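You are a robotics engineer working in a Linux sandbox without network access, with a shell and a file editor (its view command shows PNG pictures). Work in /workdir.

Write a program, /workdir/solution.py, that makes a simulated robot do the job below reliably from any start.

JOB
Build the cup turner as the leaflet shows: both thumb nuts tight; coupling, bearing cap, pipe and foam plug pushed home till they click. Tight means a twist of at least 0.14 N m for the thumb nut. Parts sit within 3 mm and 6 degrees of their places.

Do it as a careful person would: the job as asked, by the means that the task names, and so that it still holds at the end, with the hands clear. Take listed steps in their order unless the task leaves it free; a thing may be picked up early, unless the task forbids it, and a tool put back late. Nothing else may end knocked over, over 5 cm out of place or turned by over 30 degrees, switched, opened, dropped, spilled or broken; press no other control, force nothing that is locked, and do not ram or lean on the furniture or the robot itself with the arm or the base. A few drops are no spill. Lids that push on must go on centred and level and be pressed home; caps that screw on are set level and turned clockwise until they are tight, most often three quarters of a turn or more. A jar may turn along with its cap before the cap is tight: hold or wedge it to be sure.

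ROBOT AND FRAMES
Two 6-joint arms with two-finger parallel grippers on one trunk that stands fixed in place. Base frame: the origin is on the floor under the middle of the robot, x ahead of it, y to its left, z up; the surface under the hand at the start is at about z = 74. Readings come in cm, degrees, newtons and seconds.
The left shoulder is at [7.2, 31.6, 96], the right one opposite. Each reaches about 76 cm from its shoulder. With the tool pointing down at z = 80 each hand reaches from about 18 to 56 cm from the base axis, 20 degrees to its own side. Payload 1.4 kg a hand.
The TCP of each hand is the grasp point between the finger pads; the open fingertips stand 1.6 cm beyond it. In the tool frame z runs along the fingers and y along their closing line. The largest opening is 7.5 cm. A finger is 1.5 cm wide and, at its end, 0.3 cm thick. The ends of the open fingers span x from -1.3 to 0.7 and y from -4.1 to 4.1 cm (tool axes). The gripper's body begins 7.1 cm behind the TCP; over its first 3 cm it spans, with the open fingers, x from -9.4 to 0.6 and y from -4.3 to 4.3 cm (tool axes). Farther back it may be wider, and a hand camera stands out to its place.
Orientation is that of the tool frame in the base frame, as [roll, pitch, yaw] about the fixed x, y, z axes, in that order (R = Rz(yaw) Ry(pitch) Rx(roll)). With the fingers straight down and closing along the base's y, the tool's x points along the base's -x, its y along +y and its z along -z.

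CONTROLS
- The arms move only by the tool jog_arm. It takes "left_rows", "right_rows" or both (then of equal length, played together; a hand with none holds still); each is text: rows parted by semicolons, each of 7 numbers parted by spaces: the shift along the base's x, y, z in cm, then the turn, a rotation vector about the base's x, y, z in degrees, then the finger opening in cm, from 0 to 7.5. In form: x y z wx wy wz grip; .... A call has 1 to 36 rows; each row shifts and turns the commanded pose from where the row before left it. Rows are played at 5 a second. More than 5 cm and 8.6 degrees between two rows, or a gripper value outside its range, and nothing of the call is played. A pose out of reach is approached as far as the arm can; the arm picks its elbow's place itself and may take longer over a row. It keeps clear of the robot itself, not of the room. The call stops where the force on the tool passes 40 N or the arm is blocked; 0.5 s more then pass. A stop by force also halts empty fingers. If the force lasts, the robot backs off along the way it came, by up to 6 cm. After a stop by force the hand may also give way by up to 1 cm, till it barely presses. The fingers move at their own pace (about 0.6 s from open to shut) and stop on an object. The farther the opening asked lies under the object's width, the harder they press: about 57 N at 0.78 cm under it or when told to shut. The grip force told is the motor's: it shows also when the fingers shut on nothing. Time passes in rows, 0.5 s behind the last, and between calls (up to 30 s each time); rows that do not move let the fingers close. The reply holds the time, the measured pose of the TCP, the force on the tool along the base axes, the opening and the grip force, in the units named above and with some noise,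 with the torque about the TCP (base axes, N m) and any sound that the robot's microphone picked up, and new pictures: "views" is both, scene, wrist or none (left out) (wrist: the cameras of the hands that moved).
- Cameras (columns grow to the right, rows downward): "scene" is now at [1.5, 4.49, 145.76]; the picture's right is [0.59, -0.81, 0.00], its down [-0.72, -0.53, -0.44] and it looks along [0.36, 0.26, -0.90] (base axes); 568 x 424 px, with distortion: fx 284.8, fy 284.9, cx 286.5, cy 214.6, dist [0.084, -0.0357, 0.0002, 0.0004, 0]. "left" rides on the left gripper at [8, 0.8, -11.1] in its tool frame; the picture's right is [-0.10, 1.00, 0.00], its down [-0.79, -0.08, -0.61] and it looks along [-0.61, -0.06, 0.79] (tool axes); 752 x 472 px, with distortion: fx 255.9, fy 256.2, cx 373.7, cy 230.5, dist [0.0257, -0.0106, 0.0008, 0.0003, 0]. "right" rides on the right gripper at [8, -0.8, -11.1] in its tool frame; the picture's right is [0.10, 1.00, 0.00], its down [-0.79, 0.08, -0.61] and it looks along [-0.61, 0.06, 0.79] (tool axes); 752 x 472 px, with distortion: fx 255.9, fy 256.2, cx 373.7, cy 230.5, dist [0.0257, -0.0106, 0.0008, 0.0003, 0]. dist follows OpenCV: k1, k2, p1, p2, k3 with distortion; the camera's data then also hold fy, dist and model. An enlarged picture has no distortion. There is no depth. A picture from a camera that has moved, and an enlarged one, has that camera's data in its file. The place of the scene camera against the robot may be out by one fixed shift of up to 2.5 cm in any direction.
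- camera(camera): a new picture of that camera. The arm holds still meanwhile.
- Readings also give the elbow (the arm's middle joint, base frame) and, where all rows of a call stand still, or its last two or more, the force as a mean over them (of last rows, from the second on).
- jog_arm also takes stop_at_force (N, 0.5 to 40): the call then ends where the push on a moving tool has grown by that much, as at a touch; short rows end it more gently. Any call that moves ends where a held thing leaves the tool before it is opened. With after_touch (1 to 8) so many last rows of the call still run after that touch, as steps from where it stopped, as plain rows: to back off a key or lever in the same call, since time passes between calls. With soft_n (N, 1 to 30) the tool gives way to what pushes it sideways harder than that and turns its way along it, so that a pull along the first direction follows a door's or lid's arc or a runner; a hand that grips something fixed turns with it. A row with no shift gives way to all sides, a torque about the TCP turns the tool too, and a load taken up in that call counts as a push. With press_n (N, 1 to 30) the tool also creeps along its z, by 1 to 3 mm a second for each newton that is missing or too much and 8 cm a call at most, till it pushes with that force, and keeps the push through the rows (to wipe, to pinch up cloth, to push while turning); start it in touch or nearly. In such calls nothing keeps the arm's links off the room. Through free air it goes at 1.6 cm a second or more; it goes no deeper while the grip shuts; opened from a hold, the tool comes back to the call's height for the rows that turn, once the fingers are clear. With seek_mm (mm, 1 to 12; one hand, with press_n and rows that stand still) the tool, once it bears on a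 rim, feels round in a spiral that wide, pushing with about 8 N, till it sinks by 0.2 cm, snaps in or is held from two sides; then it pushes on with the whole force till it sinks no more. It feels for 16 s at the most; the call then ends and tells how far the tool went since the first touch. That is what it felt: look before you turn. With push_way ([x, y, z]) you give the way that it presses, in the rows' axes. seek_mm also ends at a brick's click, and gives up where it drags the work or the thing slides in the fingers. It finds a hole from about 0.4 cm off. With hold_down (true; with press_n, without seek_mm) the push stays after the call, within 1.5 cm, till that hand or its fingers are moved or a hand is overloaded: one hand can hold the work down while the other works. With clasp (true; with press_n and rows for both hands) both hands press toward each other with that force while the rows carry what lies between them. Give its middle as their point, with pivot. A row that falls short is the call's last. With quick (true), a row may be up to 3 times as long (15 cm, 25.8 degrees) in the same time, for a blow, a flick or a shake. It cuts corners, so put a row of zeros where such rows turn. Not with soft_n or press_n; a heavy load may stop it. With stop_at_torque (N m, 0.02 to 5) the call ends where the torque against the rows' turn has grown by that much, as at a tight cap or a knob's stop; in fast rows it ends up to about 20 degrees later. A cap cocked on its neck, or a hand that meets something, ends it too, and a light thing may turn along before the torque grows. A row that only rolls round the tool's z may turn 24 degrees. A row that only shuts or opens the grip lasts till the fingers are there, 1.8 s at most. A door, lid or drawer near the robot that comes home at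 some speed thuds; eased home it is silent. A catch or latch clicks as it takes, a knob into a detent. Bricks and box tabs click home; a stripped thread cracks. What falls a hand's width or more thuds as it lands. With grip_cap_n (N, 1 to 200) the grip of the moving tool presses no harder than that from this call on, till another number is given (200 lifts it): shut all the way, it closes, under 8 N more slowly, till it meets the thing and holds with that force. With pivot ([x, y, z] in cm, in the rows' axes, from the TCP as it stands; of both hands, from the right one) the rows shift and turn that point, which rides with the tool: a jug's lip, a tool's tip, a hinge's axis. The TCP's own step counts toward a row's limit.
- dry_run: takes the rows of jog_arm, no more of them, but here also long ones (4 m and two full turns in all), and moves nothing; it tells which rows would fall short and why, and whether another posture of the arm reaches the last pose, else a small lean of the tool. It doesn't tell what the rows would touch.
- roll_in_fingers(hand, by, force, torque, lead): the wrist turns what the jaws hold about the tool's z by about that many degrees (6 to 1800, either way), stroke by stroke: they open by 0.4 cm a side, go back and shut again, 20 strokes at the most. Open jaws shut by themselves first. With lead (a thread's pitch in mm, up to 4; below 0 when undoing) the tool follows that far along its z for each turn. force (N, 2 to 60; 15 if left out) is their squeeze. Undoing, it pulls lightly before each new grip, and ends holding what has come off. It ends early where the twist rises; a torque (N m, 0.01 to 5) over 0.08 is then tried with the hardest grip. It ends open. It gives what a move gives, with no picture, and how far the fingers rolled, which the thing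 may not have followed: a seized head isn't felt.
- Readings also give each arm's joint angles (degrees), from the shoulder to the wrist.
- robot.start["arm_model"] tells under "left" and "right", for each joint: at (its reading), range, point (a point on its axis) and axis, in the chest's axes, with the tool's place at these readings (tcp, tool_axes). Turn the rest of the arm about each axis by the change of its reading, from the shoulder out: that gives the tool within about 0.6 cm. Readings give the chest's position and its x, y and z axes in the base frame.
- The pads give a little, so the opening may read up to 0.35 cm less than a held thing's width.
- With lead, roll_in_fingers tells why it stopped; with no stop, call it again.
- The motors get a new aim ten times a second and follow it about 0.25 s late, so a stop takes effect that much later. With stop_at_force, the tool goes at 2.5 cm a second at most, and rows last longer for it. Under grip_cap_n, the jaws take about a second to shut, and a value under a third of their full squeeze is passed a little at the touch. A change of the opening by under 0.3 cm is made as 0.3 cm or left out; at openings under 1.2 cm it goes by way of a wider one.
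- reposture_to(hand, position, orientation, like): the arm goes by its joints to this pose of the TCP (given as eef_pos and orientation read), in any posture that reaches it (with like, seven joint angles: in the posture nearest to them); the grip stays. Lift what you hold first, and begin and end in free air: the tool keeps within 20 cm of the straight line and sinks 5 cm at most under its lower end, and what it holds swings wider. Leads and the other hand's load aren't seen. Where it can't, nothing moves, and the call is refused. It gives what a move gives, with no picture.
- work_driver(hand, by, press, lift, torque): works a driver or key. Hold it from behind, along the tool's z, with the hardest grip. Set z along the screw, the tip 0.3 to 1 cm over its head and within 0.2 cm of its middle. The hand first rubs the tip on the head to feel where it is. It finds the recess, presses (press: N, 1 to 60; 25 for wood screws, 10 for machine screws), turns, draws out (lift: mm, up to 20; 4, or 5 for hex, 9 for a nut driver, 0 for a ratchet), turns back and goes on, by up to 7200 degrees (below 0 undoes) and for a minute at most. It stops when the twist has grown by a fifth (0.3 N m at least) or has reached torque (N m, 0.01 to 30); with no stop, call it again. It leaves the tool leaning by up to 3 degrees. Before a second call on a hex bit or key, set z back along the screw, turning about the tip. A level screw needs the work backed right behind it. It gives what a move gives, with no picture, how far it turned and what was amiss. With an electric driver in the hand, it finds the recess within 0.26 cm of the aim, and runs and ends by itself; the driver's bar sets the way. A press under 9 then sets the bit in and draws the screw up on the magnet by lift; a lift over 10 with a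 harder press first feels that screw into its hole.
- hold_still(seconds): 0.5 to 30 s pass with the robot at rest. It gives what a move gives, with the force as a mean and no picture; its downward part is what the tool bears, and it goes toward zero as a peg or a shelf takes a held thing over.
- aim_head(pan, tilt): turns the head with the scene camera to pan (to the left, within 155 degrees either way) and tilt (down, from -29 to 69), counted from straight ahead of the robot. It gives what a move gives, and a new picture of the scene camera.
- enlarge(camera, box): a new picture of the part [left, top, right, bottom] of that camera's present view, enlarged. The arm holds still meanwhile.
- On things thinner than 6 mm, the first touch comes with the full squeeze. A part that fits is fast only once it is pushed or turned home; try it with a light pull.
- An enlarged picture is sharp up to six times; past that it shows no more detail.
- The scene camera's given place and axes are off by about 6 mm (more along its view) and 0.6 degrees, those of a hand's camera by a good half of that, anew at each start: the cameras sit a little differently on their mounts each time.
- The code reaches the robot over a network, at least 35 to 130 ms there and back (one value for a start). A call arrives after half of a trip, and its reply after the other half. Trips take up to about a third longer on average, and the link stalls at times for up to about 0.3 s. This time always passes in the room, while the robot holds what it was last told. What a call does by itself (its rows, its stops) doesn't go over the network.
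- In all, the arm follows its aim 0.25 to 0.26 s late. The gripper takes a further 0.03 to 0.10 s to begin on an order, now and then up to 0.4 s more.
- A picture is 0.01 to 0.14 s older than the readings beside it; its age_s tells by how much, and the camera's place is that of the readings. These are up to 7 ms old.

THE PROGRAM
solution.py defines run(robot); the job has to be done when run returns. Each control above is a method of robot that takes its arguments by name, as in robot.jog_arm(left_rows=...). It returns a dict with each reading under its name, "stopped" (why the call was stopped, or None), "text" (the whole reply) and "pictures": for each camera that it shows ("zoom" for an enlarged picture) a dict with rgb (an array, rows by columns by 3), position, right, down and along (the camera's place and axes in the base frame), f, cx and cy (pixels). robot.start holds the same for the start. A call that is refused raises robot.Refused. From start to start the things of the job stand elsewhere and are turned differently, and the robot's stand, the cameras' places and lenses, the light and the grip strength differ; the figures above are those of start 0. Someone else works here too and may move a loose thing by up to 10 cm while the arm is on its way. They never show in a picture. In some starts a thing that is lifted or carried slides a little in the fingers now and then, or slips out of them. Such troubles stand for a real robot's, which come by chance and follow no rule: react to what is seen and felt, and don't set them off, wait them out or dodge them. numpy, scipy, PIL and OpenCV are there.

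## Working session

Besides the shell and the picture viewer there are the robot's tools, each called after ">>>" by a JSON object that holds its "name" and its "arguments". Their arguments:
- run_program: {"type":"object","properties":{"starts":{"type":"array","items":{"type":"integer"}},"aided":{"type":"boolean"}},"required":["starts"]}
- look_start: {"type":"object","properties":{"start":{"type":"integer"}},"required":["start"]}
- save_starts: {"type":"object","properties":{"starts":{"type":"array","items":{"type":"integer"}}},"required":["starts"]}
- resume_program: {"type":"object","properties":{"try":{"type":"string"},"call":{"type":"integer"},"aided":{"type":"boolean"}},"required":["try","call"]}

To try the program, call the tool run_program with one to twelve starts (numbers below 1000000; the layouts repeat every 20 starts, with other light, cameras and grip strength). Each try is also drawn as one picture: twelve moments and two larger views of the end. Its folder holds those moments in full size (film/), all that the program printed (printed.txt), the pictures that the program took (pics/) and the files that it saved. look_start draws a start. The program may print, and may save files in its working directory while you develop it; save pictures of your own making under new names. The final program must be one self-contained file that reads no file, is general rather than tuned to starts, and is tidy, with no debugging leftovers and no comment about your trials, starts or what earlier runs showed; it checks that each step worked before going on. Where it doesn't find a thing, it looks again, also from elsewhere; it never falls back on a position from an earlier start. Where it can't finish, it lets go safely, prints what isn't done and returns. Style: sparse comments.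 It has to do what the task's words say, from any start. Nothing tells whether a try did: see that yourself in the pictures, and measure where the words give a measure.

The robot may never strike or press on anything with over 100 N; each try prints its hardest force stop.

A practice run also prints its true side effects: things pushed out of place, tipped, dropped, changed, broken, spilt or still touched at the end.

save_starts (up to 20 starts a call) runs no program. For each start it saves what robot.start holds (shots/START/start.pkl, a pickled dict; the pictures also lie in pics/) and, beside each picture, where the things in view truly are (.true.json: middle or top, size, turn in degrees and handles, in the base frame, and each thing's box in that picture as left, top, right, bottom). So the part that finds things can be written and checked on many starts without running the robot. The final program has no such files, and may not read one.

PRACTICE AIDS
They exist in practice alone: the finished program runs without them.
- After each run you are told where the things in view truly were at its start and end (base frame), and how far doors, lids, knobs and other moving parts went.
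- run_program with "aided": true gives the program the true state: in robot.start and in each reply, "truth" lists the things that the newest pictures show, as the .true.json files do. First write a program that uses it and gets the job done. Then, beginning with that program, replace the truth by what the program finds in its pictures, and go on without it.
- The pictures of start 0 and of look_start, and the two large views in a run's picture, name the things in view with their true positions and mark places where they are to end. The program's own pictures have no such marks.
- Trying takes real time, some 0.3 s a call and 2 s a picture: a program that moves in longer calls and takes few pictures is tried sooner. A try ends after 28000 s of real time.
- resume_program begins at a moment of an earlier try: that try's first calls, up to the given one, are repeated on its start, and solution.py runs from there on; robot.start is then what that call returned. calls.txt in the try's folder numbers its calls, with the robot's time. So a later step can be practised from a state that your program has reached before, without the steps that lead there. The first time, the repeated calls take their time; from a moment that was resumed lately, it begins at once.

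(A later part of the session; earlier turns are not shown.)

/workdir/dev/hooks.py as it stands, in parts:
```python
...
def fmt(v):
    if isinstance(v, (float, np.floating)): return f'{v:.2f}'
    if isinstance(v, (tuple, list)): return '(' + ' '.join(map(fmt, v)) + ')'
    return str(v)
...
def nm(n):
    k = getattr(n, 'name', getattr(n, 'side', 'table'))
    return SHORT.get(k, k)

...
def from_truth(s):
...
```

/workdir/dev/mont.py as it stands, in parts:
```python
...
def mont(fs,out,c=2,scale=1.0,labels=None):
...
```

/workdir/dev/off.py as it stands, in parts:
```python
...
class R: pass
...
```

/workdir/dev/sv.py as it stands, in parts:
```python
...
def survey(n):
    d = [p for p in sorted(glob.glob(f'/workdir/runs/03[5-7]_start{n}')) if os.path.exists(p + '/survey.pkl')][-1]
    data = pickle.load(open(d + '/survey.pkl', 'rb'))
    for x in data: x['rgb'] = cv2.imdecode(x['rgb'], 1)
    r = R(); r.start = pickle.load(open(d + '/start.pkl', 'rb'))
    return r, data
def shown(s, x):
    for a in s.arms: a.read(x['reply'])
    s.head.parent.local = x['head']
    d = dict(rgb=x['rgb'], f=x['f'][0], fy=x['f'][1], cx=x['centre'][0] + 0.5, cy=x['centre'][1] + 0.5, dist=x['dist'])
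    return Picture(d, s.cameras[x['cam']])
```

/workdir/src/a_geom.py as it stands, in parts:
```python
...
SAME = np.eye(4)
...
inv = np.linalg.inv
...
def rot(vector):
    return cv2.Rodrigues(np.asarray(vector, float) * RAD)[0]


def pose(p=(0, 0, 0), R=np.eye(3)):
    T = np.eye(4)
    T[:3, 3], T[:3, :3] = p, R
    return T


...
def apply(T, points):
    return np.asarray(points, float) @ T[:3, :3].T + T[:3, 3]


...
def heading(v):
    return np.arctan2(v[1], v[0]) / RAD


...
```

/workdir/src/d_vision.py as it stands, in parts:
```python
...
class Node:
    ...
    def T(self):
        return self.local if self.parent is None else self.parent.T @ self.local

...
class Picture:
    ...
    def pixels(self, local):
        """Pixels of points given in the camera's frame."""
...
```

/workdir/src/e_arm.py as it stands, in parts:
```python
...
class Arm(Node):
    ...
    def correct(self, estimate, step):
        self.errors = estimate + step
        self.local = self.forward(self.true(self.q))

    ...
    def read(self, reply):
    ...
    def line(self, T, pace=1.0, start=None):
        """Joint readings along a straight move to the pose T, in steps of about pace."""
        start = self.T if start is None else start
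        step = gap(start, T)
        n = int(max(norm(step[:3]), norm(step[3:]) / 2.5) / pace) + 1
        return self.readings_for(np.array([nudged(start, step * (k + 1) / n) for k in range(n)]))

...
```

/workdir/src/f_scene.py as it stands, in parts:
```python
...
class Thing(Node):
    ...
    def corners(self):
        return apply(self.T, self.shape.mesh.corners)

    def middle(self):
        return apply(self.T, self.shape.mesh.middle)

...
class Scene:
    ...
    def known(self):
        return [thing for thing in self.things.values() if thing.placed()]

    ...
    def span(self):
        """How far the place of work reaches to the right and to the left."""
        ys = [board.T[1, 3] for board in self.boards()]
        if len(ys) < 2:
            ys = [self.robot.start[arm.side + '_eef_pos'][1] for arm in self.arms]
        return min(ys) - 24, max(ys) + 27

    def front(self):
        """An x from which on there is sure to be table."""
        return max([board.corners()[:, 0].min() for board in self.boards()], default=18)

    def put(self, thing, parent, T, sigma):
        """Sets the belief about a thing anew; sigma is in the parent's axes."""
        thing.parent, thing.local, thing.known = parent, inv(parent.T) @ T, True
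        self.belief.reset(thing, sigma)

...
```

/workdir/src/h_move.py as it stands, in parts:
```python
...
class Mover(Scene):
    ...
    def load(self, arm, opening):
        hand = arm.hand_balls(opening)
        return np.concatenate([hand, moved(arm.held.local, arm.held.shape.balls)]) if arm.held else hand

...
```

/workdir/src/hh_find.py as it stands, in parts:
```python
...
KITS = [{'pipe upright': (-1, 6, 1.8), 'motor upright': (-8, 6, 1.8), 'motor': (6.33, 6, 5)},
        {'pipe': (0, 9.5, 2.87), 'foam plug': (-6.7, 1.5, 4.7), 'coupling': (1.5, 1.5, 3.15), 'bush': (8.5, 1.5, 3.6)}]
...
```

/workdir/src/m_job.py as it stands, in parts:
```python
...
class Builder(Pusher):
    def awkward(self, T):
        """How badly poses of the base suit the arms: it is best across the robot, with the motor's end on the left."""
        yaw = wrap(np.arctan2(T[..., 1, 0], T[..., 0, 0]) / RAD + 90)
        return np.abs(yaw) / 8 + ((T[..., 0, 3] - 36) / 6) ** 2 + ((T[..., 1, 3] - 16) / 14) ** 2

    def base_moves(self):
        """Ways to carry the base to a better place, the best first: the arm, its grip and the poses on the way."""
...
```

```bash
cd /workdir; cat src/k_nut.py src/l_push.py src/m_job.py; cat dev/hooks.py dev/build.py dev/t6.py
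```

```text
# ---------------------------------------------------------------- thumb nuts

PITCH, TIGHT = 0.1, 0.26  # cm for a turn, and the twist to aim at in N m


class Screwer(Handler):
    def over_nut(self, nut, yaws):
        """Tool poses that hold a nut from above."""
        host = self.things['motor upright'].T
        centre = host @ pose((*SEATS[nut.name].at[:2], nut.local[2, 3] + 1.25))
        return centre @ about(2, np.asarray(yaws) - heading(host[:3, 0])) @ turn(180 * Y)

    def swing(self, arm, nut):
        """The first and last yaw of the longest free stroke."""
        yaws, room, hand = np.arange(270, -271, -5), self.room(arm, (nut, self.other(arm))), arm.hand_balls(4.2)
        poses = self.over_nut(nut, yaws)
        free = [e > 7 and self.clearance(arm, room, q, hand[hand[:, 2] < -2]) > 0.5
                for e, q in zip(arm.ease(poses), arm.readings_for(poses))]
        runs = [[yaw for _, yaw in run] for good, run in itertools.groupby(zip(free, yaws), lambda p: p[0]) if good]
        run = max(runs, key=len, default=[0])
        return run[0], run[-1]

    def regrip(self, nut):
        """Sets the open hand that can turn it the farthest round a nut on its stud."""
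        arm = max(self.arms, key=lambda a: -np.diff(self.swing(a, nut)))
        first, last = self.swing(arm, nut)
        if first - last < 55:
            raise Trouble(f'there is no room to turn the {nut.name}')
        self.park(self.other(arm))
        self.travel(arm, self.over_nut(nut, first) @ BACK_OFF, 4.2)
        self.expect(nut, self.picture(arm.side))
        arm.exit = 4.5 * Z
        self.slide(arm, self.over_nut(nut, first) @ pose((0, 0, -1.2)))
        self.close_look(arm.side, nut.T[:3, 3], 3)
        self.settle(arm, self.over_nut(nut, first), 0.1)
        return arm

    def start_nut(self, arm, nut, opening):
        """Leaves a held nut on its stud; tells the arm if its hand can go on to turn it from where it is."""
        host, seat = self.things['motor upright'], SEATS[nut.name]
        askew = angle(arm.T[:3, 2], -Z) > 8 or norm(nut.local[:2, 3]) > 0.3
        if askew:
            self.release(arm, nut, opening, seat.proud)
        arm.held, arm.exit, nut.fitted = None, None if askew else 4.5 * Z, True
        self.put(nut, host, host.T @ pose(seat.at + seat.proud * Z), (0.03, 0.03, 0.08, 0.5, 0.5, 0))
        if not askew and -np.diff(self.swing(arm, nut)) > 120:
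            return arm
        self.fingers(arm, opening)
        self.leave(arm)

    def screw(self, arm, nut):
        """Runs a nut that stands on its stud down, and tightens it."""
        arm, seat = arm or self.regrip(nut), SEATS[nut.name]
        first, last = self.swing(arm, nut)

        def yaw():
            return (first + last) / 2 + wrap(heading(-arm.T[:3, 0]) - (first + last) / 2)

        def arc(to, step, press=0.0):
            path = arm.readings_for(self.over_nut(nut, np.linspace(yaw(), to, int(abs(to - yaw()) / step) + 2)[1:]))
            return path + arm.give(path, nut.T[:3, 3], -press * Z)

        def tighten():
            self.fingers(arm, 0, grip_cap_n=200)
            aim, twists = yaw(), [0]
            while aim > last and (len(twists) < 12 or twists[-1] > 0.13):
                aim -= 5
                self.jog({arm: arm.aims(arc(aim, 20, 1.5))})
                twists.append(arm.moment[2])
                say('tighten', aim, yaw(), arm.moment)
                if np.mean(twists[-2:]) > TIGHT:
                    return True
            return False

        seated = False
        for stroke in range(32):
            self.fingers(arm, 0, grip_cap_n=18)
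            if not 1.6 < arm.opening < 2.5:
                raise Trouble(f'the fingers missed the {nut.name}')
            if not seated:
                before = yaw()
                seated = self.jog({arm: arm.aims(arc(last, 15, 2.5))}, quick=True, stop_at_torque=0.11)
                seated = seated or arm.moment[2] > 0.13
                nut.local[2, 3] = max(nut.local[2, 3] - PITCH * (before - yaw()) / 360, seat.at[2])
                say('stroke', stroke, seated, gap(self.over_nut(nut, yaw()), arm.T), arm.moment, arm.opening, nut.local[2, 3])
            if seated and yaw() > last + 45:
                if tighten():
                    break
                seated = False
            self.fingers(arm, 4.2)
            self.shake(arm, arc(first, 21), 4, quick=True)
            say('back', gap(self.over_nut(nut, yaw()), arm.T))
            if stroke % 5 == 2:
                self.belief.loosen(nut, 0.1 * np.eye(6)[2])
                self.close_look(arm.side, nut.T[:3, 3], 3)
        else:
            raise Trouble(f'the {nut.name} does not get tight')
        self.fingers(arm, 4.2, grip_cap_n=200)
        self.leave(arm)
        self.belief.loosen(nut, 0.1 * np.eye(6)[2])
        self.close_look(arm.side, nut.T[:3, 3], 3)
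        say(nut.name, 'sits', gap(pose(seat.at), nut.local))


# ---------------------------------------------------------------- push fits

# A hand at the pose T that pushes along way, at a point given in the tool's frame
Push = namedtuple('Push', 'arm T point way')


class Pusher(Screwer):
    def stance(self, arm, node, point, way, turns, opening):
        """The cost and pose of fingertips that push that way at a point; all is in the node's frame."""
        local = shifted(turns, point) @ pose((0, 0, -TIP))
        poses, ahead = node.T @ local, node.T[:3, :3] @ way
        q = arm.readings_for(poses)
        lead = arm.give(q, apply(node.T, point), 25 * ahead)
        ease = np.minimum(arm.ease(poses), arm.ease(poses @ BACK_OFF))
        ease = np.minimum(ease, np.nan_to_num(np.minimum(q + lead - LOW, HIGH - q - lead).min(1)))
        cost = np.where(ease > 3, np.abs(np.nan_to_num(lead)).max(1) / 2 + 25 / np.maximum(ease, 1), np.inf)
        room, hand = self.room(arm), arm.hand_balls(opening)
        for k in np.argsort(cost)[:np.isfinite(cost).sum()]:
            if all(self.clearance(arm, room, arm.readings_for(T), hand[hand[:, 2] < top]) > 0.5
                   for T, top in ((poses[k], -1), (shifted(poses[k], -2.5 * ahead), 2), (poses[k] @ BACK_OFF, 2))):
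                return cost[k], local[k]
        raise Trouble(f'the {arm.side} hand cannot reach the work')

    def touch(self, arm, node, point, way, turns, opening):
        """Sets the fingertips before a point of node, ready to push."""
        (cost, local), ahead = self.stance(arm, node, point, way, turns, opening), node.T[:3, :3] @ way
        say('touch', cost, (node.T @ local)[:3, 2], (node.T @ local)[:3, 0])
        self.travel(arm, shifted(node.T @ local, -2.5 * ahead), max(opening, 1))
        self.register(self.picture(arm.side))
        arm.order, arm.exit = opening, -3 * ahead
        self.shake(arm, arm.line(shifted(node.T @ local, -0.4 * ahead), 0.6), 3)
        return Push(arm, node.T @ local, TIP * Z, ahead)

    def hold_base(self, arm):
        turns = np.array([a @ b for a in about(1, np.arange(130, 231, 5)) for b in HALF_TURN])
        return self.touch(arm, self.things['base'], (11, 0, 2.1), -Z, turns, WIDEST)

    def on_axis(self, arm, thing, x):
        """Shut fingers before an end face."""
        turns = np.array([a @ b @ c for a in about(2, np.arange(-45, 46, 15) + 180 * (x > 0))
                          for b in about(1, np.arange(90, 151, 10)) for c in about(2, np.arange(0, 360, 45))])
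        return self.touch(arm, thing, (x, 0, 0), -np.sign(x) * X, turns, 0)

    def bear(self, loads, rows):
        paths = {}
        for push, force in loads:
            q = push.arm.readings_for(push.T)
            if np.isnan(q).any():
                raise Trouble('a pose is out of reach')
            paths[push.arm] = q + push.arm.give(q, apply(push.T, push.point), force * push.way) + tremor(1, rows)
        return self.jog(paths)

    def clicked(self):
        return 'snap' in self.sounds or 'click' in self.sounds

    def press(self, push, stroke, most, brace=None):
        """Pushes ever harder, while the other hand keeps pace, till it clicks."""
        arm, way = push.arm, push.way

        def loads(force, lead):
            out = [(push._replace(T=shifted(push.T, (gone + lead) * way - trim)), force)]
            if brace:
                out.append((brace, (force > 0) * (min(6 + 1.3 * force, 31) if brace.way[2] < -0.7 else force - 1)))
            return out

        force, trim, stopped = 3, np.zeros(3), None
        gone = gap(push.T, arm.T)[:3] @ way
        while force <= most and gone < stroke and not self.clicked():
            stopped = self.bear(loads(force, 0.12), 4)
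            miss = apply(arm.T, push.point) - apply(push.T, push.point)
            force += 2 if miss @ way - gone < 0.3 else 0
            gone = miss @ way
            aside = miss - gone * way
            if norm(aside) > 1.5:
                break
            trim += 0.7 * unit(aside) * max(norm(aside) - 0.12, 0)
            say('press', force, gone, aside, arm.force, brace and (brace.arm.force, gap(brace.T, brace.arm.T)))
        for share in (0.65, 0.3, 0):
            trim *= 0.5
            stopped = stopped or self.bear(loads(share * force, 0), 2)

    def brace(self, arm, thing):
        """Sets the other hand so that the work stays put under this arm's push."""
        if SEATS[thing.name].way[2]:
            return None
        if arm is self.right:
            return self.on_axis(self.left, self.things['motor'], -1.3)
        return self.hold_base(self.right)

    def press_held(self, arm, thing, twin, opening):
        seat, brace = SEATS[thing.name], self.brace(arm, thing)
        for attempt in range(3):
            if self.clicked():
                break
            if attempt:
                self.check_hold(arm)
                self.watch_tip(arm, thing, True)
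            push = Push(arm, self.offered(thing, twin, seat.proud), thing.local[:3, 3], self.seat(thing)[1])
            self.press(push, seat.proud + 1.2, seat.force + 2 * attempt, brace)
        self.leave(self.other(arm))
        if not self.clicked():
            raise Trouble(f'the {thing.name} does not click')
        self.release(arm, thing, opening)

    def press_foam(self, foam):
        """Pushes the plug, which sits on the pipe, home with the fingertips."""
        seat = SEATS[foam.name]
        if not self.clicked():
            self.park(self.left)
            push = self.on_axis(self.right, foam, 2.8)
            self.press(push, 3.5, seat.force, self.brace(self.right, foam))
            for arm in self.arms[::-1]:
                self.leave(arm)
        if not self.clicked():
            raise Trouble('the foam plug does not click')
        self.put(foam, foam.parent, self.seat(foam)[0], spread(0.1, 1.5))


# ---------------------------------------------------------------- the job

# The base is lifted by the rib between its middle slot and its recess.
RIB = [Grip(pose((1.52, 0, 1.74 + TIP), rot(90 * Z) @ rot(180 * Y)) @ flip, 2.76, 0, 3.7) for flip in HALF_TURN]
WEIGHT = 4  # of the base, in N


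class Builder(Pusher):
    def awkward(self, T):
        """How badly poses of the base suit the arms: it is best across the robot, with the motor's end on the left."""
        yaw = wrap(np.arctan2(T[..., 1, 0], T[..., 0, 0]) / RAD + 90)
        return np.abs(yaw) / 8 + ((T[..., 0, 3] - 36) / 6) ** 2 + ((T[..., 1, 3] - 16) / 14) ** 2

    def base_moves(self):
        """Ways to carry the base to a better place, the best first: the arm, its grip and the poses on the way."""
        base, (low, high) = self.things['base'], self.span()
        now, clutter = base.T, Solids(self.clutter((base,)))
        spots = [(x, y, now[2, 3]) for x in np.arange(27, 50, 1.5) for y in np.arange(low + 38, high - 38, 0.75)]
        places = shifted(np.repeat(about(2, np.r_[-120:-60:5, -60:240:15])[:, None], len(spots), 1), spots).reshape(-1, 4, 4)
        cost = self.awkward(places)
        outline = balls([(x, y, 1) for x in np.linspace(-15, 15, 21) for y in np.linspace(-6, 6, 9)], 0)
        found = 0
        for T in places[np.argsort(cost)[:(cost < self.awkward(now) - 1).sum()]]:
            rows = moved(T, outline)
            if rows[:, 0].min() < self.front() - 2 or T[0, 3] < self.front() + 7 or clutter.clearance(rows, 1.5) < 1:
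                continue
            step = gap(now, T)
            for height, angle_ in itertools.product((3, 5, 8), (step[5], step[5] - 360 * np.sign(step[5]))):
                shares = np.linspace(0, 1, int(abs(angle_) / 4.5 + norm(step[:3])) + 2)
                level = [shifted(pose(now[:3, 3], rot(k * angle_ * Z) @ rot(heading(now[:3, 0]) * Z)), k * step[:3]) for k in shares]
                poses = np.array([shifted(level[0], h * Z) for h in np.arange(0.3, height, 0.4)]
                                 + [shifted(P, height * Z) for P in level]
                                 + [shifted(T, h * Z) for h in np.arange(height, -0.3, -0.4)])
                for arm, grip in itertools.product(self.arms, RIB):
                    tools = poses @ grip.T
                    q, room = arm.readings_for(tools), self.room(arm, (base, self.other(arm)))
                    if (min(arm.ease(tools).min(), arm.ease(tools[[0, -1]] @ BACK_OFF).min()) > 5
                            and np.abs(np.diff(q, axis=0)).max() < 20
                            and all(clutter.clearance(moved(shifted(P, (height - 1.5) * Z), outline)) > 0.7 for P in level)
                            and all(self.clearance(arm, room, p, arm.hand_balls(3.7)) > 0.8 for p in q[::3])):
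                        return arm, grip, poses

    def place_base(self):
        """Turns and shifts the base, if need be, till both hands can work on it."""
        base = self.things['base']
        for _ in range(4):
            move = self.awkward(base.T) > 3.2 and self.base_moves()
            say('base', base.T[:2, 3], heading(base.T[:3, 0]), self.awkward(base.T), move and (move[0].side, move[2][-1][:2, 3], heading(move[2][-1][:3, 0])))
            if not move:
                return
            arm, grip, poses = move
            poses = inv(base.T) @ poses
            self.park(self.other(arm))
            self.take(arm, base, grip)
            tools = arm.T @ inv(grip.T) @ poses @ grip.T
            start = pose(base.T[:3, 3], rot(heading(base.T[:3, 0]) * Z))
            tools = start @ poses @ grip.T
            q, lifted = arm.readings_for(tools), np.clip(poses[:, 2, 3] * 2, 0, 1)[:, None]
            self.follow(arm, q + lifted * arm.give(q, tools[:, :3, 3], WEIGHT * Z))
            self.let_go(arm, grip.opening)
            T = start @ poses[-1]
            self.put(base, self.table, pose((*base.T[:2, 3], self.table.T[2, 3]), T[:3, :3]), (0.5, 0.5, 0.03, 0.2, 0.2, 3))
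            self.leave(arm)
            self.expect(base, self.picture(arm.side))

    def fit(self, thing):
        """Does one step of the leaflet, going on from wherever the part is."""
        seat, arm = SEATS[thing.name], None
        self.locate(self.things['base'])
        self.sounds = ''
        if not (thing.fitted and ('nut' in thing.name or thing.name == 'foam plug')):
            arm, twin, opening = self.fetch(thing, [self.right] if thing.name == 'pipe' else self.arms)
            self.insert(arm, thing, twin)
            if 'nut' in thing.name:
                arm = self.start_nut(arm, thing, opening)
            elif seat.force and thing.name != 'foam plug':
                self.press_held(arm, thing, twin, opening)
            else:
                self.release(arm, thing, opening, seat.proud * (not self.clicked()))
        if 'nut' in thing.name:
            self.screw(arm, thing)
        elif thing.name == 'foam plug':
            self.press_foam(thing)

    def recover(self):
        """Frees the hands after a mishap."""
        self.call('hold_still', seconds=1)
        for arm in self.arms:
            thing = arm.held
            if thing and arm.opening < arm.hold - 0.6:
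                self.put(thing, self.table, thing.T, spread(0, 0))
                arm.held, thing.known, thing.item = None, False, Item(thing.shape.mesh, thing)
            if not arm.held and arm.order < arm.opening - 0.3:
                self.fingers(arm, arm.opening + 1, grip_cap_n=200)
        for arm in sorted(self.arms, key=lambda a: a.held is not None):
            with contextlib.suppress(Trouble):
                self.leave(arm)

    def attempt(self, step, *arguments):
        for self.whim in range(6):
            try:
                return step(*arguments)
            except Trouble as trouble:
                say('TROUBLE', trouble)
                reason = trouble
                self.recover()
        raise reason

    def build(self):
        self.attempt(self.survey)
        self.attempt(self.place_base)
        for name in SEATS:
            checkpoint(self, name)
            self.attempt(self.fit, self.things[name])
            self.done.append(name)
# ---- development hooks
import pickle, time, os, traceback
from PIL import Image
np.set_printoptions(precision=2, suppress=True, linewidth=170)
DEV = dict(n=0, calls=0, t=0.0, save=True, log=[], t0=time.time(), views=[], shots=0)

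def fmt(v):
    if isinstance(v, (float, np.floating)): return f'{v:.2f}'
    if isinstance(v, (tuple, list)): return '(' + ' '.join(map(fmt, v)) + ')'
    return str(v)
def say(*a):
    line = f"[{DEV['calls']} {DEV['t']:.0f}s] " + ' '.join(map(fmt, a))
    if DEV.get('offline'): return print(line)
    with open('log.txt', 'a') as f: f.write(line + '\n')

def overlay(pic, tracks):
    im = pic.rgb.copy()
    for t in tracks:
        w = t.match(1.1)[1] if hasattr(t, 'offsets') else np.ones(len(t.pixels))
        for p, n, a in zip(t.pixels, t.normal, w):
            d = np.array([-n[1], n[0]])
            cv2.line(im, tuple(((p - d) * 16).astype(int).tolist()), tuple(((p + d) * 16).astype(int).tolist()),
                     (0, 255, 0) if a > 0.35 else (255, 0, 255), 1, cv2.LINE_AA, 4)
    return im

SHORT = {'motor upright': 'MU', 'pipe upright': 'PU', 'first board': 'B1', 'second board': 'B2', 'drip tray': 'tray', 'clamp bar': 'bar', 'first nut': 'n1', 'second nut': 'n2', 'bearing cap': 'cap', 'foam plug': 'foam', 'coupling': 'coup', 'left': 'L', 'right': 'R'}
def nm(n):
    k = getattr(n, 'name', getattr(n, 'side', 'table'))
    return SHORT.get(k, k)

_register = Scene.register
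def register(self, pic, *a, **k):
    t = time.time()
    before = {n: inv(pic.node.T) @ n.T for n in self.known()}
    scores = _register(self, pic, *a, **k)
    DEV['n'] += 1
    cam = [k for k, v in self.cameras.items() if v is pic.node][0]
    txt = ' '.join(f"{nm(n)}:{s[0]:.2f}/{s[1]}" + (f"({norm((inv(pic.node.T) @ n.T - before[n])[:3, 3]):.2f})" if n in before else '') for n, s in scores.items())
    say(f"  pic{DEV['n']} {cam} x{pic.f[0] / self.lenses[cam].f[0]:.1f} {time.time() - t:.1f}s", txt)
    DEV['views'].append(dict(n=DEV['n'], shot=getattr(pic, 'shot', None), cam=cam, T=pic.node.T, things={t.name: t.T for t in self.known()}, offsets={t.name: t.item.offset for t in self.known()}, q=[a.true(a.q) for a in self.arms], opening=[a.opening for a in self.arms], scores={nm(n): v for n, v in scores.items()}))
    if DEV['save']:
        others = self.items()
        tr = [t for t in (Track(pic, i, others) for i in others if i.node in scores and i.mesh is not getattr(i.node, 'body', 0)) if t.count]
        for t in tr: t.scan(3)
        Image.fromarray(overlay(pic, tr)).save(f"v{DEV['n']:03d}.jpg", quality=88)
    return scores
Scene.register = register

_pinit = Picture.__init__
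def pinit(self, *a):
    _pinit(self, *a); self.shot = DEV['shots']
Picture.__init__ = pinit

_call = Scene.call
def call(self, name, **k):
    r = _call(self, name, **k)
    DEV['calls'] += 1
    DEV['shots'] += name in ('camera', 'enlarge', 'aim_head')
    DEV['t'] = r.get('t', DEV['t'])
    DEV['last'] = r if 't' in r else DEV.get('last')
    DEV['log'].append((name, k, {a: b for a, b in r.items() if a not in ('pictures', 'truth')}))
    extra = [l for l in r.get('text', '').split('\n') if l and not l.startswith(('left_', 'right_', 't:', 'chest', 'head pan', 'truth', 'left joints', 'right joints'))]
    if name not in ('camera', 'enlarge', 'aim_head') and ([l for l in extra if not l.startswith('stops so far')]): say('   ', name, ' | '.join(l for l in extra if not l.startswith('stops so far'))[:400])
    return r
Scene.call = call

def from_truth(s):
    tr = {}
    for t in s.robot.start['truth']: tr.setdefault(t['name'], []).append(t)
    def put(name, T, sg=(0.2, 0.2, 0.03, 0.2, 0.2, 1.5)): s.put(s.things[name], s.table, T, np.array(sg))
    def at(n, z=None, k=0):
        t = tr[n][k]
        return pose((*t['centre'][:2], t['centre'][2] if z is None else z), rot(t['yaw'] * Z))
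    put('base', at('turner base', 74))
    M, P = at('motor parts board', 74), at('pipe parts board', 74)
    put('first board', M); put('second board', P)
    for n, B, p in (('motor upright', M, (-8, 6, 1.8)), ('pipe upright', M, (-1, 6, 1.8)), ('motor', M, (6.33, 6, 5.0)),
                    ('coupling', P, (1.5, 1.5, 3.15)), ('bush', P, (8.5, 1.5, 3.6)), ('foam plug', P, (-6.7, 1.5, 4.7)), ('pipe', P, (0, 9.5, 2.87))):
        put(n, B @ pose(p), (0.25, 0.25, 0.04, 1, 1, 1.5))
    for n, m, k in (('drip tray', 'drip tray', 0), ('clamp bar', 'clamp bar', 0), ('first nut', 'thumb nut', 0), ('second nut', 'thumb nut', 1)):
        if m in tr and len(tr[m]) > k: put(n, at(m, k=k), (0.2, 0.2, 0.05, 0.5, 0.5, 1.5))

def tool(p, yaw=0, lean=0, side=0):
    return pose(p, rot(yaw * Z) @ rot(side * X) @ rot((180 - lean) * Y))

def key(s, n):
    if n is None: return None
    if isinstance(n, Thing): return n.name
    for k, v in (('left', s.left), ('right', s.right), ('table', s.table), ('head', s.head), ('trunk', s.head.parent.parent), ('lcam', s.left.camera), ('rcam', s.right.camera)):
        if v is n: return k
def unkey(s, k):
    return s.things.get(k) or {None: None, 'left': s.left, 'right': s.right, 'table': s.table, 'head': s.head, 'trunk': s.head.parent.parent, 'lcam': s.left.camera, 'rcam': s.right.camera}[k]
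def simple(o): return {k: v for k, v in vars(o).items() if isinstance(v, (bool, int, float, str, np.ndarray, np.floating)) or v is None}
def checkpoint(s, label):
    D = dict(start=DEV['start'], P=s.belief.P, mount=s.head.parent.local, calls=DEV['calls'], n=DEV['n'], scene=simple(s),
             nodes=[(key(s, n), key(s, n.parent) if isinstance(n, Thing) else None, simple(n)) for n in s.belief.nodes],
             held=[key(s, a.held) for a in s.arms], offsets={k: t.item.offset for k, t in s.things.items()})
    if not os.path.exists('start.pkl'): pickle.dump(dict(D['start']), open('start.pkl', 'wb'))
    del D['start']
    pickle.dump(D, open(f'ck_{DEV["calls"]}.pkl', 'wb')); say('CHECKPOINT', label)
def begin(robot, cls):
    if 'RESUME' not in globals():
        DEV['start'] = robot.start
        return cls(robot)
    return restore(robot, cls, *RESUME)
def restore(robot, cls, run, call):
    D = pickle.load(open(f'/workdir/runs/{run}/ck_{call}.pkl', 'rb')); D['start'] = pickle.load(open(f'/workdir/runs/{run}/start.pkl', 'rb'))
    class R: start = D['start']
    s = cls(R); s.robot = robot; DEV.update(start=D['start'], calls=D['calls'], n=D['n'])
    s.belief.P, s.head.parent.local, s.belief.nodes = D['P'], D['mount'], []
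    vars(s).update(D['scene'])
    for k, p, v in D['nodes']:
        n = unkey(s, k); vars(n).update(v); s.belief.nodes.append(n)
        if p: n.parent = unkey(s, p)
    for k, o in D.get('offsets', {}).items(): s.things[k].item = Item(s.things[k].shape.mesh, s.things[k], o)
    for a, k in zip(s.arms, D['held']):
        a.held = unkey(s, k); q = a.q
        if robot is not None: a.read(robot.start); say('resumed', a.q - q)
    if robot is None: s.robot = R
    else: robot.start.update({k: v for k, v in D['start'].items() if k.endswith('eef_pos')})
    return s

def run(robot):
    try:
        main(robot)
    except Exception:
        say(traceback.format_exc()[-1200:]); print(traceback.format_exc()[-300:])
    finally:
        pickle.dump(DEV['log'], open('log.pkl', 'wb')); pickle.dump((DEV['views'], DEV['shots']), open('views.pkl', 'wb'))
        print('done', f"{time.time() - DEV['t0']:.0f}s real, cpu {time.process_time():.0f}")

def truth(s, *names, cam='scene'):
    if cam: s.picture(cam)
    r = s.call('hold_still', seconds=0.5)
    return [(x['name'].split()[-1], x['centre'], x.get('yaw'), x.get('tilt')) for x in r.get('truth', []) if any(n in x['name'] for n in names)]

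def spy(kind, s, thing, pic, aim):
    if DEV.get('offline'): return
    DEV['spied'] = DEV.get('spied', 0) + 1
    checkpoint(s, kind)
    pickle.dump(dict(ck=DEV['calls'], thing=thing.name, aim=aim, cam=[k for k, v in s.cameras.items() if v is pic.node][0], rgb=cv2.imencode('.png', pic.rgb)[1], f=pic.f, centre=pic.centre, dist=pic.dist), open(f"spy{DEV['spied']:02d}.pkl", 'wb'))

TN = {'base': 'turner base', 'motor': 'geared motor', 'first nut': 'thumb nut', 'second nut': 'thumb nut', 'coupling': 'shaft coupling', 'bush': 'bearing bush', 'pipe': 'banded pipe', 'foam plug': 'green foam plug', 'first board': 'board', 'second board': 'board'}
def report(s, tr, th):
    if not th.known: return f'{nm(th)}:MISSING'
    if th.name == 'leaflet': return ''
    c = apply(th.T, th.shape.mesh.middle); ts = [t for t in tr if t['name'].endswith(TN.get(th.name, th.name))]
    if not ts: return f'{nm(th)}:notruth'
    t = min(ts, key=lambda t: norm(c[:2] - t['centre'][:2])); ref = s.things['base']; tb = [x for x in tr if x['name'] == 'turner base'][0]
    d = norm(c[:2] - t['centre'][:2] - (ref.T[:2, 3] - tb['centre'][:2]) * (th is not ref)); dz = c[2] - t['centre'][2]
    bad = d > 1.2 + (th is ref) or abs(dz) > 0.8; ex = ''
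    if th.name in ('base', 'drip tray', 'clamp bar', 'first board', 'second board'): bad |= abs(wrap(heading(th.T[:3, 0]) - t['yaw'], 360 if th is ref else 180)) > 5
    if th.name in ('motor', 'coupling', 'foam plug', 'pipe'): bad |= abs(wrap(heading(th.T[:3, 0]) + 90)) > 30
    if 'nut' in th.name or th.name in ('bearing cap', 'drip tray', 'clamp bar'): bad |= abs(angle(th.T[:3, 2], Z) - t['tilt']) > 10; ex = f"t{angle(th.T[:3, 2], Z):.0f}/{t['tilt']}"
    if 'upright' in th.name: bad |= angle(th.T[:3, 2], Z) > 5
    return f'{nm(th)}:BAD d{d:.1f} z{dz:.1f} y{heading(th.T[:3, 0]):.0f} {ex}' if bad else ''
import sys,glob
src=''.join(open(f).read() for f in sorted(glob.glob('/workdir/src/*.py')))
for f in sys.argv[1:]:
    if '=' in f: src+='\n'+f+'\n'
    else: src+='\n\n'+open('/workdir/dev/'+f+'.py').read()
compile(src,'solution.py','exec')
open('/workdir/solution.py','w').write(src)
print(len(src.splitlines()),'lines')
def main(robot):
    s = begin(robot, Finder)
    try: s.survey()
    finally:
        checkpoint(s, 'surveyed')
        print(f"t={DEV['t']:.0f}", *[x for x in (report(s, robot.start['truth'], t) for t in s.things.values()) if x])
```

```bash
cd /workdir; cat dev/off.py dev/lib.py dev/ed.py dev/lg.sh dev/sv.py dev/dry.py; ls shots; python -c "
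import pickle
d=pickle.load(open('shots/0/start.pkl','rb')); print(d.keys())"; ls shots/0 shots/0/pics; nproc; free -g
```

```text
exec(open('/workdir/dev/lib.py').read())
exec(open('/workdir/dev/hooks.py').read())
class R: pass
def mk(n):
    r=R(); r.start=dict(pickle.load(open(f'/workdir/shots/{n}/start.pkl','rb')))
    r.start['truth']=json.load(open(f'/workdir/shots/{n}/pics/000_scene.true.json'))['things']
    return r
DEV['offline']=True
import sys,glob,pickle,time,json
sys.path.insert(0,'/workdir/dev')
for _f in sorted(glob.glob('/workdir/src/*.py')): exec(compile(open(_f).read(),_f,'exec'))
from mont import mont
np.set_printoptions(precision=2,suppress=True,linewidth=170)
def edit(p,*pairs):
    p='/workdir/'+p; s=open(p).read()
    for a,b in zip(pairs[::2],pairs[1::2]):
        assert s.count(a)==1,(p,a,s.count(a))
        s=s.replace(a,b)
    open(p,'w').write(s)
def cut(p,a,b,new):
    p='/workdir/'+p; s=open(p).read(); i=s.index(a); j=s.index(b,i) if b else len(s)
    open(p,'w').write(s[:i]+new+s[j:])
#!/bin/bash
# usage: lg.sh [run dir prefix] ; shows the log with picture lines cut short
d=$(ls -d /workdir/runs/${1:-}* | tail -1); echo $d
awk -v W=${2:-150} '/ pic[0-9]+ /{ if (W>0) print substr($0,1,W); next } { print substr($0,1,420) }' $d/log.txt
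# survey data loader
exec(open('/workdir/dev/off.py').read())
def survey(n):
    d = [p for p in sorted(glob.glob(f'/workdir/runs/03[5-7]_start{n}')) if os.path.exists(p + '/survey.pkl')][-1]
    data = pickle.load(open(d + '/survey.pkl', 'rb'))
    for x in data: x['rgb'] = cv2.imdecode(x['rgb'], 1)
    r = R(); r.start = pickle.load(open(d + '/start.pkl', 'rb'))
    return r, data
def shown(s, x):
    for a in s.arms: a.read(x['reply'])
    s.head.parent.local = x['head']
    d = dict(rgb=x['rgb'], f=x['f'][0], fy=x['f'][1], cx=x['centre'][0] + 0.5, cy=x['centre'][1] + 0.5, dist=x['dist'])
    return Picture(d, s.cameras[x['cam']])
exec(open('/workdir/dev/off.py').read())
import re; from plot import scatter
s=Mover(mk(0)); a=s.left
for arm in s.arms: arm.errors*=0
D=pickle.load(open('/workdir/runs/015_start0/dry.pkl','rb'))
def boundary(d):
    m=re.search(r'short by ([\d.]+) cm',d[2]); A,B=d[1][-2:]
    return shifted(B,unit(A[:3,3]-B[:3,3])*float(m[1]))
body=[boundary(d) for d in D if d[0]=='body' and "robot's body" in d[2]]
hand=[(boundary(d),d) for d in D if d[0]=='hand' and "row 3 (row 3: the arm would meet the other" in d[2]]
if __name__=='__main__':
    R=[]
    for T in body:
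        q=a.inverse(T); H=moved(T,a.hand_balls(7.5)); Lk=a.link_balls(q); Lk=Lk[-4:]
        B=np.concatenate([H,Lk]); k=np.argmin(B[:,0]-B[:,3]); R.append([*B[k],k>=len(H),q[2],q[3],T[2,3]])
    R=np.array(R)
    P=[scatter(R[:,1],R[:,0]-R[:,3],R[:,2],'xmin vs y, z'),scatter(R[:,2],R[:,0]-R[:,3],R[:,1],'xmin vs z, y'),scatter(R[:,5],R[:,0]-R[:,3],R[:,4],'xmin vs q3, link')]
    cl=[]
    for T,d in hand:
        s.right.q=d[3]; room=Solids(s.right.blocks(opening=2.5)); H=np.concatenate([moved(T,a.hand_balls(2.5)),a.link_balls(a.inverse(T))])
        dist=room.distances(H[:,:3])-H[:,3]; i,j=np.unravel_index(dist.argmin(),dist.shape)
        cl.append((dist.min(),i,*apply(inv(T),H[j,:3])))
    cl=np.array(cl); P.append(scatter(cl[:,4],cl[:,0],cl[:,1],'clear vs tool z, block')); mont(P,'/tmp/d1.png',2)
0
1
10
11
12
13
14
15
16
17
18
19
2
3
4
5
6
7
8
9
dict_keys(['stopped', 'text', 't', 'left_eef_pos', 'left_orientation', 'left_ft_force', 'left_moment', 'left_gripper_width', 'left_grasp_force', 'left_joint angles', 'left_elbow', 'right_eef_pos', 'right_orientation', 'right_ft_force', 'right_moment', 'right_gripper_width', 'right_grasp_force', 'right_joint angles', 'right_elbow', 'chest position', 'chest axes', 'head pan, tilt', 'pictures', 'arm_model'])
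shots/0:
pics
start.pkl

shots/0/pics:
000_left.json
000_left.png
000_left.true.json
000_right.json
000_right.png
000_right.true.json
000_scene.json
000_scene.png
000_scene.true.json
2
               total        used        free      shared  buff/cache   available
Mem:               3           0           3           0           0           3
Swap:              0           0           0
```

```bash
cd /workdir; export OMP_NUM_THREADS=1 OPENBLAS_NUM_THREADS=1; cat > /tmp/a.py <<'E'
exec(open('/workdir/dev/sv.py').read())
for n in range(20):
    r,data=survey(n)
    names={}
    for t in r.start.get('truth',[]): names.setdefault(t['name'],[]).append(t)
    if n==0:
        for t in r.start['truth']: print(t)
        print(data[0].keys(), data[0]['reply'].keys())
    print(n,len(r.start.get('truth',[])),[k for k in ('turner base','motor parts board','pipe parts board','drip tray','clamp bar','thumb nut','bearing cap') if not any(k in m for m in names)], len(names.get('thumb nut',[])))
E
python /tmp/a.py | cut -c1-260; ls runs | tail -5; ls runs/039*
```

```text
{'name': 'turner base', 'centre': [32.5, 30.0, 75.0], 'size': [30.0, 12.0, 2.1], 'yaw': -90.0, 'tilt': 0, 'foot_top_z': [74.0, 76.1]}
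{'name': 'motor upright', 'centre': [37.2, 70.3, 81.0], 'size': [1.8, 10.0, 13.5], 'yaw': -89.0, 'tilt': 0, 'foot_top_z': [74.3, 87.8]}
{'name': 'pipe upright', 'centre': [37.4, 63.3, 80.0], 'size': [1.2, 10.0, 11.5], 'yaw': -89.0, 'tilt': 0, 'foot_top_z': [74.3, 85.8]}
{'name': 'drip tray', 'centre': [19.7, 11.2, 76.7], 'size': [11.0, 5.6, 1.8], 'yaw': 67.0, 'tilt': 0, 'foot_top_z': [75.8, 77.6]}
{'name': 'geared motor', 'centre': [37.6, 55.2, 79.0], 'size': [5.4, 6.6, 4.0], 'yaw': 97.0, 'tilt': 90, 'foot_top_z': [76.3, 81.7]}
{'name': 'clamp bar', 'centre': [45.1, 72.1, 76.4], 'size': [1.8, 10.0, 1.2], 'yaw': -4.0, 'tilt': 0, 'foot_top_z': [75.8, 77.0]}
{'name': 'bearing bush', 'centre': [31.6, -8.9, 77.6], 'size': [3.5, 3.5, 1.8], 'yaw': -95.0, 'tilt': 90, 'foot_top_z': [75.8, 79.3]}
{'name': 'thumb nut', 'centre': [31.1, 59.6, 76.4], 'size': [2.1, 2.1, 1.3], 'yaw': 131.0, 'tilt': 0, 'foot_top_z': [75.8, 77.1]}
{'name': 'thumb nut', 'centre': [29.8, 47.2, 74.6], 'size': [2.1, 2.1, 1.3], 'yaw': 6.0, 'tilt': 0, 'foot_top_z': [74.0, 75.3]}
{'name': 'shaft coupling', 'centre': [31.8, -1.8, 77.1], 'size': [2.6, 2.6, 3.6], 'yaw': 89.0, 'tilt': 90, 'foot_top_z': [75.8, 78.4]}
{'name': 'bearing cap', 'centre': [19.9, 66.8, 76.4], 'size': [1.2, 8.0, 1.4], 'yaw': 180.0, 'tilt': 90, 'foot_top_z': [75.8, 77.0]}
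{'name': 'banded pipe', 'centre': [39.8, -0.5, 76.8], 'size': [2.1, 2.1, 20.0], 'yaw': -95.0, 'tilt': 90, 'foot_top_z': [75.8, 77.9]}
{'name': 'green foam plug', 'centre': [31.9, 6.4, 78.6], 'size': [5.7, 5.7, 5.6], 'yaw': -91.0, 'tilt': 90, 'foot_top_z': [75.8, 81.5]}
{'name': 'motor parts board', 'centre': [31.4, 62.2, 75.4], 'size': [24.0, 28.0, 2.9], 'yaw': -89.0, 'tilt': 0, 'foot_top_z': [74.0, 76.9]}
{'name': 'pipe parts board', 'centre': [30.3, -0.3, 75.0], 'size': [24.0, 28.0, 2.1], 'yaw': -91.0, 'tilt': 0, 'foot_top_z': [74.0, 76.1]}
{'name': 'purple t-shirt', 'centre': [35.1, -39.0, 76.8], 'corners': [[25.1, -38.5, 77.8], [27.3, -48.1, 75.3], [46.2, -40.6, 75.1], [39.9, -27.3, 74.7]], 'top_z': 81.3, 'own_corners': [[33.3, -45.3, 74.2], [42.0, -42.4, 74.2], [44.7, -39.4, 74.1], [26.9, -43.
dict_keys(['cam', 'rgb', 'f', 'centre', 'dist', 'reply', 'head']) dict_keys(['stopped', 'text', 't', 'left_eef_pos', 'left_orientation', 'left_ft_force', 'left_mean force', 'left_moment', 'left_gripper_width', 'left_grasp_force', 'left_joint angles', 'left_elb
0 16 [] 2
1 16 [] 2
2 15 [] 2
3 16 [] 2
4 16 [] 2
5 16 [] 2
6 16 [] 2
7 16 [] 2
8 16 [] 2
9 16 [] 2
10 15 [] 2
11 16 [] 2
12 16 [] 2
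13 15 [] 2
14 16 [] 2
15 16 [] 2
16 16 [] 2
17 15 [] 2
18 16 [] 2
19 15 [] 2
038_start0
038_start2
038_start6
038_start9
039_start0
calls.txt
film
film.png
leaf0.png
leaf1.png
leaf2.png
leaf3.png
log.pkl
log.txt
pics
printed.txt
solution.py
views.pkl
```

```bash
cd /workdir; export OMP_NUM_THREADS=1 OPENBLAS_NUM_THREADS=1; cat > dev/ts.py <<'E'
# offline scenes from the truth
exec(open('/workdir/dev/off.py').read())
def truth_scene(n, cls=None):
    d = [p for p in sorted(glob.glob(f'/workdir/runs/03[5-7]_start{n}')) if os.path.exists(p + '/survey.pkl')][-1]
    r = R(); r.start = pickle.load(open(d + '/start.pkl', 'rb'))
    s = (cls or Builder)(r); from_truth(s)
    tr = {}
    for t in r.start['truth']: tr.setdefault(t['name'], []).append(t)
    s.things['first board'].kit, s.things['second board'].kit = (KITS[0], SAME), (KITS[1], SAME)
    sg = np.array((0.2, 0.2, 0.05, 0.5, 0.5, 1.5))
    t = tr['bearing cap'][0]
    s.put(s.things['bearing cap'], s.table, pose(t['centre'], rot(t['yaw'] * Z) @ rot((t['tilt'] if t['tilt'] < 170 else 0) * Y)), sg)
    for n_, m, k in (('first nut', 'thumb nut', 0), ('second nut', 'thumb nut', 1)):
        t = tr[m][k]; s.put(s.things[n_], s.table, pose(t['centre'], rot(t['yaw'] * Z) @ rot(t['tilt'] * Y)), sg)
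    s.put(s.things['leaflet'], s.table, pose((58, s.things['base'].T[1, 3], 74), rot(-90 * Z)), sg)
    for a in s.arms:
        a.q = np.array([-88.0, -25, 112, 70, 90, 0]); a.correct(a.errors, 0)
    return s
E
cat > /tmp/a.py <<'E'
exec(open('/workdir/dev/ts.py').read())
for n in range(20):
    s=truth_scene(n); b=s.things['base']; t0=time.time(); out=[]
    print(n, b.T[:2,3], f'{heading(b.T[:3,0]):.0f} awk {s.awkward(b.T):.1f} span', fmt(s.span()), f'front {s.front():.1f}', end=' ')
    for k in range(3):
        m = s.awkward(b.T)>3.2 and s.base_moves()
        if not m: break
        b.local=inv(s.table.T)@m[2][-1]
        print('->', m[0].side, b.T[:2,3], f'{heading(b.T[:3,0]):.0f} h{m[2][:,2,3].max()-74:.0f} awk {s.awkward(b.T):.1f}', end=' ')
    print(f'{time.time()-t0:.1f}s', flush=True)
E
timeout 550 python /tmp/a.py
```

```text
0 [32.5 30. ] -90 awk 1.3 span (-24.30 89.20) front 17.2 0.0s
1 [35.1  9.2] 97 awk 21.9 span (-46.10 69.60) front 17.7 -> left [33.    7.65] -70 h3 awk 3.1 13.7s
2 [50.9 10.7] -85 awk 6.9 span (-43.80 69.50) front 29.7 13.3s
3 [26.4 19.2] -88 awk 2.9 span (-35.70 79.60) front 18.6 0.0s
4 [33.9 25.3] -173 awk 10.9 span (-25.60 88.90) front 16.7 -> left [36.   28.15] -90 h3 awk 0.8 0.1s
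5 [32.5 20. ] -90 awk 0.4 span (-33.60 78.80) front 18.9 0.0s
6 [35.9 25.1] -96 awk 1.2 span (-29.70 84.60) front 27.9 0.0s
7 [34.7 21.7] 125 awk 18.3 span (-34.10 78.00) front 23.5 -> left [37.5 17.4] -45 h3 awk 5.7 -> left [36.   19.65] -90 h5 awk 0.1 10.4s
8 [36.4 18.2] -172 awk 10.3 span (-38.80 70.20) front 22.4 -> left [31.5  14.95] -90 h5 awk 0.6 0.1s
9 [39.4 25.4] -79 awk 2.1 span (-29.10 83.20) front 20.0 0.0s
10 [45.  11.2] 113 awk 22.0 span (-44.20 69.10) front 30.6 -> left [42.   12.55] 60 h3 awk 19.8 24.6s
11 [29.3  9.8] -11 awk 11.3 span (-40.00 76.00) front 19.4 -> left [36.  14.5] -90 h3 awk 0.0 0.0s
12 [39.3 20.3] -86 awk 0.9 span (-35.10 78.10) front 24.9 0.0s
13 [46.4 19.3] -63 awk 6.4 span (-35.60 79.40) front 30.3 -> left [43.5 17.4] -85 h5 awk 2.2 0.2s
14 [36.7 29.5] 96 awk 22.7 span (-24.80 87.60) front 24.2 -> left [39.  25.2] -30 h3 awk 8.2 -> left [36.   27.45] -90 h5 awk 0.7 24.4s
15 [41.5 16.9] 13 awk 13.7 span (-35.80 72.70) front 29.9 2.6s
16 [41.1 10.3] -93 awk 1.3 span (-45.20 69.30) front 25.1 0.0s
17 [32.9 29.3] 88 awk 23.4 span (-24.40 87.00) front 24.0 -> left [39.   26.35] -30 h3 awk 8.3 -> left [36.   27.85] -90 h5 awk 0.7 13.9s
18 [38.7 23.3] -95 awk 1.1 span (-30.20 82.70) front 18.6 0.0s
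19 [35.5 24.2] 158 awk 14.4 span (-31.70 78.50) front 24.6 -> left [36.  22.8] -90 h3 awk 0.2 0.0s
```

```bash
cd /workdir; export OMP_NUM_THREADS=1 OPENBLAS_NUM_THREADS=1; cat >> dev/ts.py <<'E'
def plan_view(s, label='', extra=()):
    k = 5; im = np.full((70 * k, 130 * k, 3), 255, np.uint8)
    px = lambda p: np.c_[(90 - p[:, 1]) * k, (80 - p[:, 0]) * k].round().astype(np.int32)
    for x in range(10, 80, 10): cv2.line(im, (0, (80 - x) * k), (999, (80 - x) * k), (225,) * 3); cv2.putText(im, str(x), (0, (80 - x) * k), 0, 0.35, (0, 0, 0))
    for y in range(-40, 91, 10): cv2.line(im, ((90 - y) * k, 0), ((90 - y) * k, 999), (225,) * 3); cv2.putText(im, str(y), ((90 - y) * k, 10), 0, 0.35, (0, 0, 0))
    for t in s.known():
        h = cv2.convexHull(px(t.corners())); cv2.polylines(im, [h], True, (0, 0, 160) if t.name == 'base' else (60, 60, 60), 1)
        cv2.putText(im, nm(t), tuple(px(t.middle()[None])[0].tolist()), 0, 0.35, (200, 0, 0))
    b = s.things['base']; cv2.circle(im, tuple(px(apply(b.T, [(-11.5, 0, 0)]))[0].tolist()), 4, (0, 0, 200), -1)
    for P in extra: cv2.polylines(im, [px(P)], True, (0, 160, 0), 1)
    cv2.putText(im, label, (30, 30), 0, 0.7, (0, 0, 0), 2)
    return im
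E
cat > /tmp/a.py <<'E'
exec(open('/workdir/dev/ts.py').read())
ims=[plan_view(truth_scene(n),str(n)) for n in (1,2,10,15,13,6)]
mont(ims,'/tmp/m.png',2,1)
E
timeout 550 python /tmp/a.py
```

```text
(no output)
```

View /tmp/m.png

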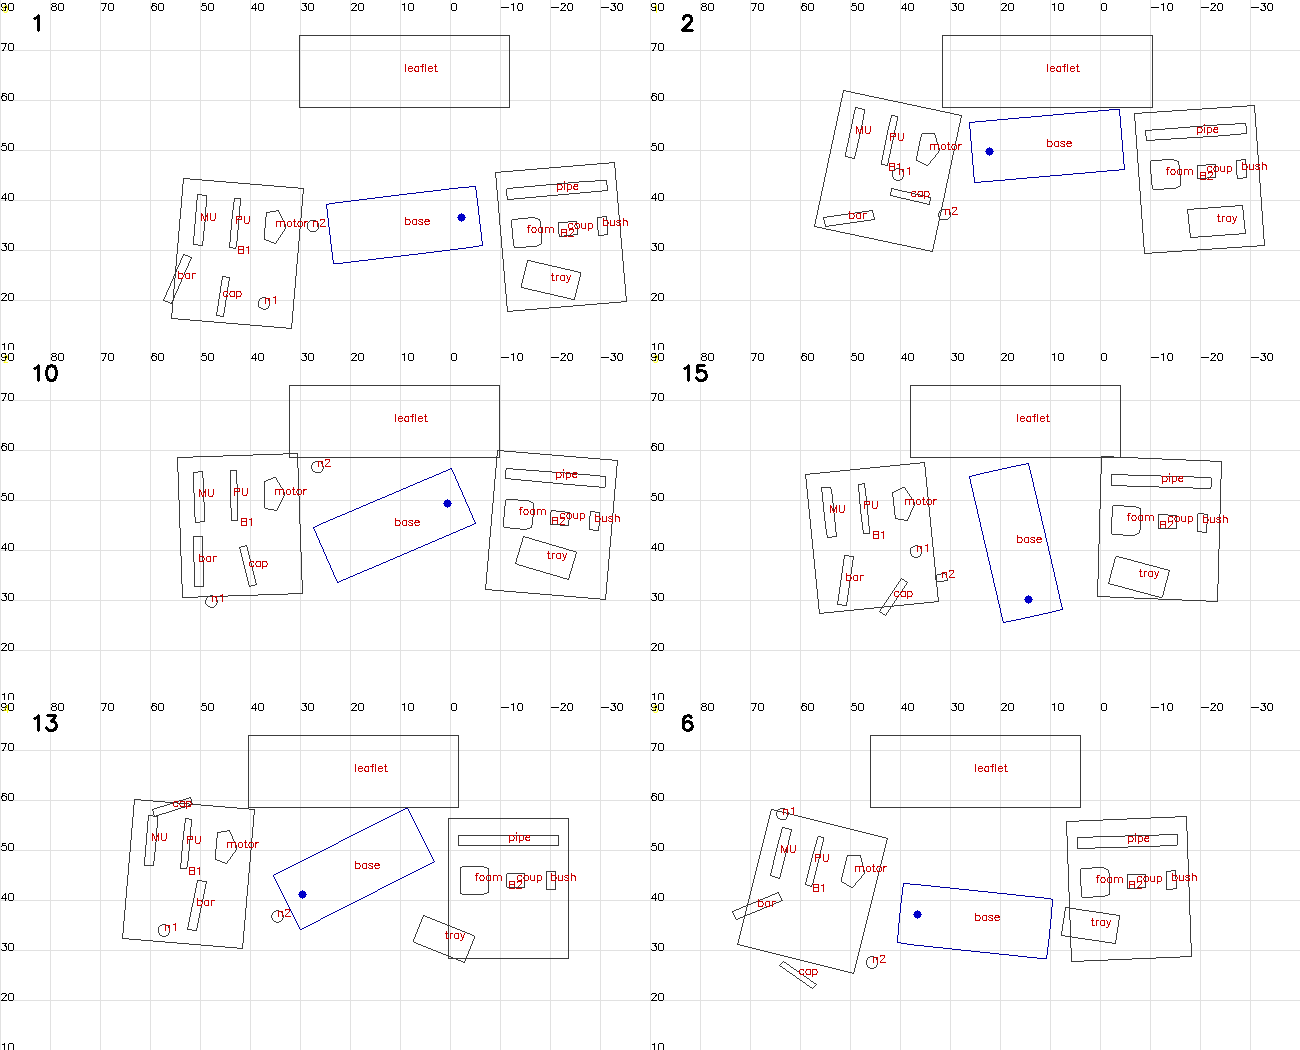

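```bash
cd /workdir; export OMP_NUM_THREADS=1 OPENBLAS_NUM_THREADS=1; cat > /tmp/a.py <<'E'
exec(open('/workdir/dev/sv.py').read())
ims=[]
for n in (2,15,10,0):
    r,data=survey(n); s=Mover(r)
    acc=np.zeros((350,650,3)); cnt=np.zeros((350,650,1))
    gx,gy=np.meshgrid(80-np.arange(350)/5, 90-np.arange(650)/5, indexing='ij')
    P=np.dstack([gx,gy,np.full_like(gx,74)])
    best=[x for x in data if x['cam']=='scene' and x['f'][0]<300]
    x=best[-1]
    pic=shown(s,x); loc=apply(inv(pic.node.T),P); px=pic.pixels(loc).astype(np.float32)
    im=cv2.remap(x['rgb'],px,None,cv2.INTER_LINEAR)
    for xx in range(10,80,10): cv2.line(im,(0,(80-xx)*5),(20,(80-xx)*5),(255,0,0)); cv2.putText(im,str(xx),(22,(80-xx)*5),0,0.4,(255,0,0))
    ims.append(im)
mont(ims,'/tmp/m.png',2,1)
E
timeout 550 python /tmp/a.py
```

```text
(no output)
```

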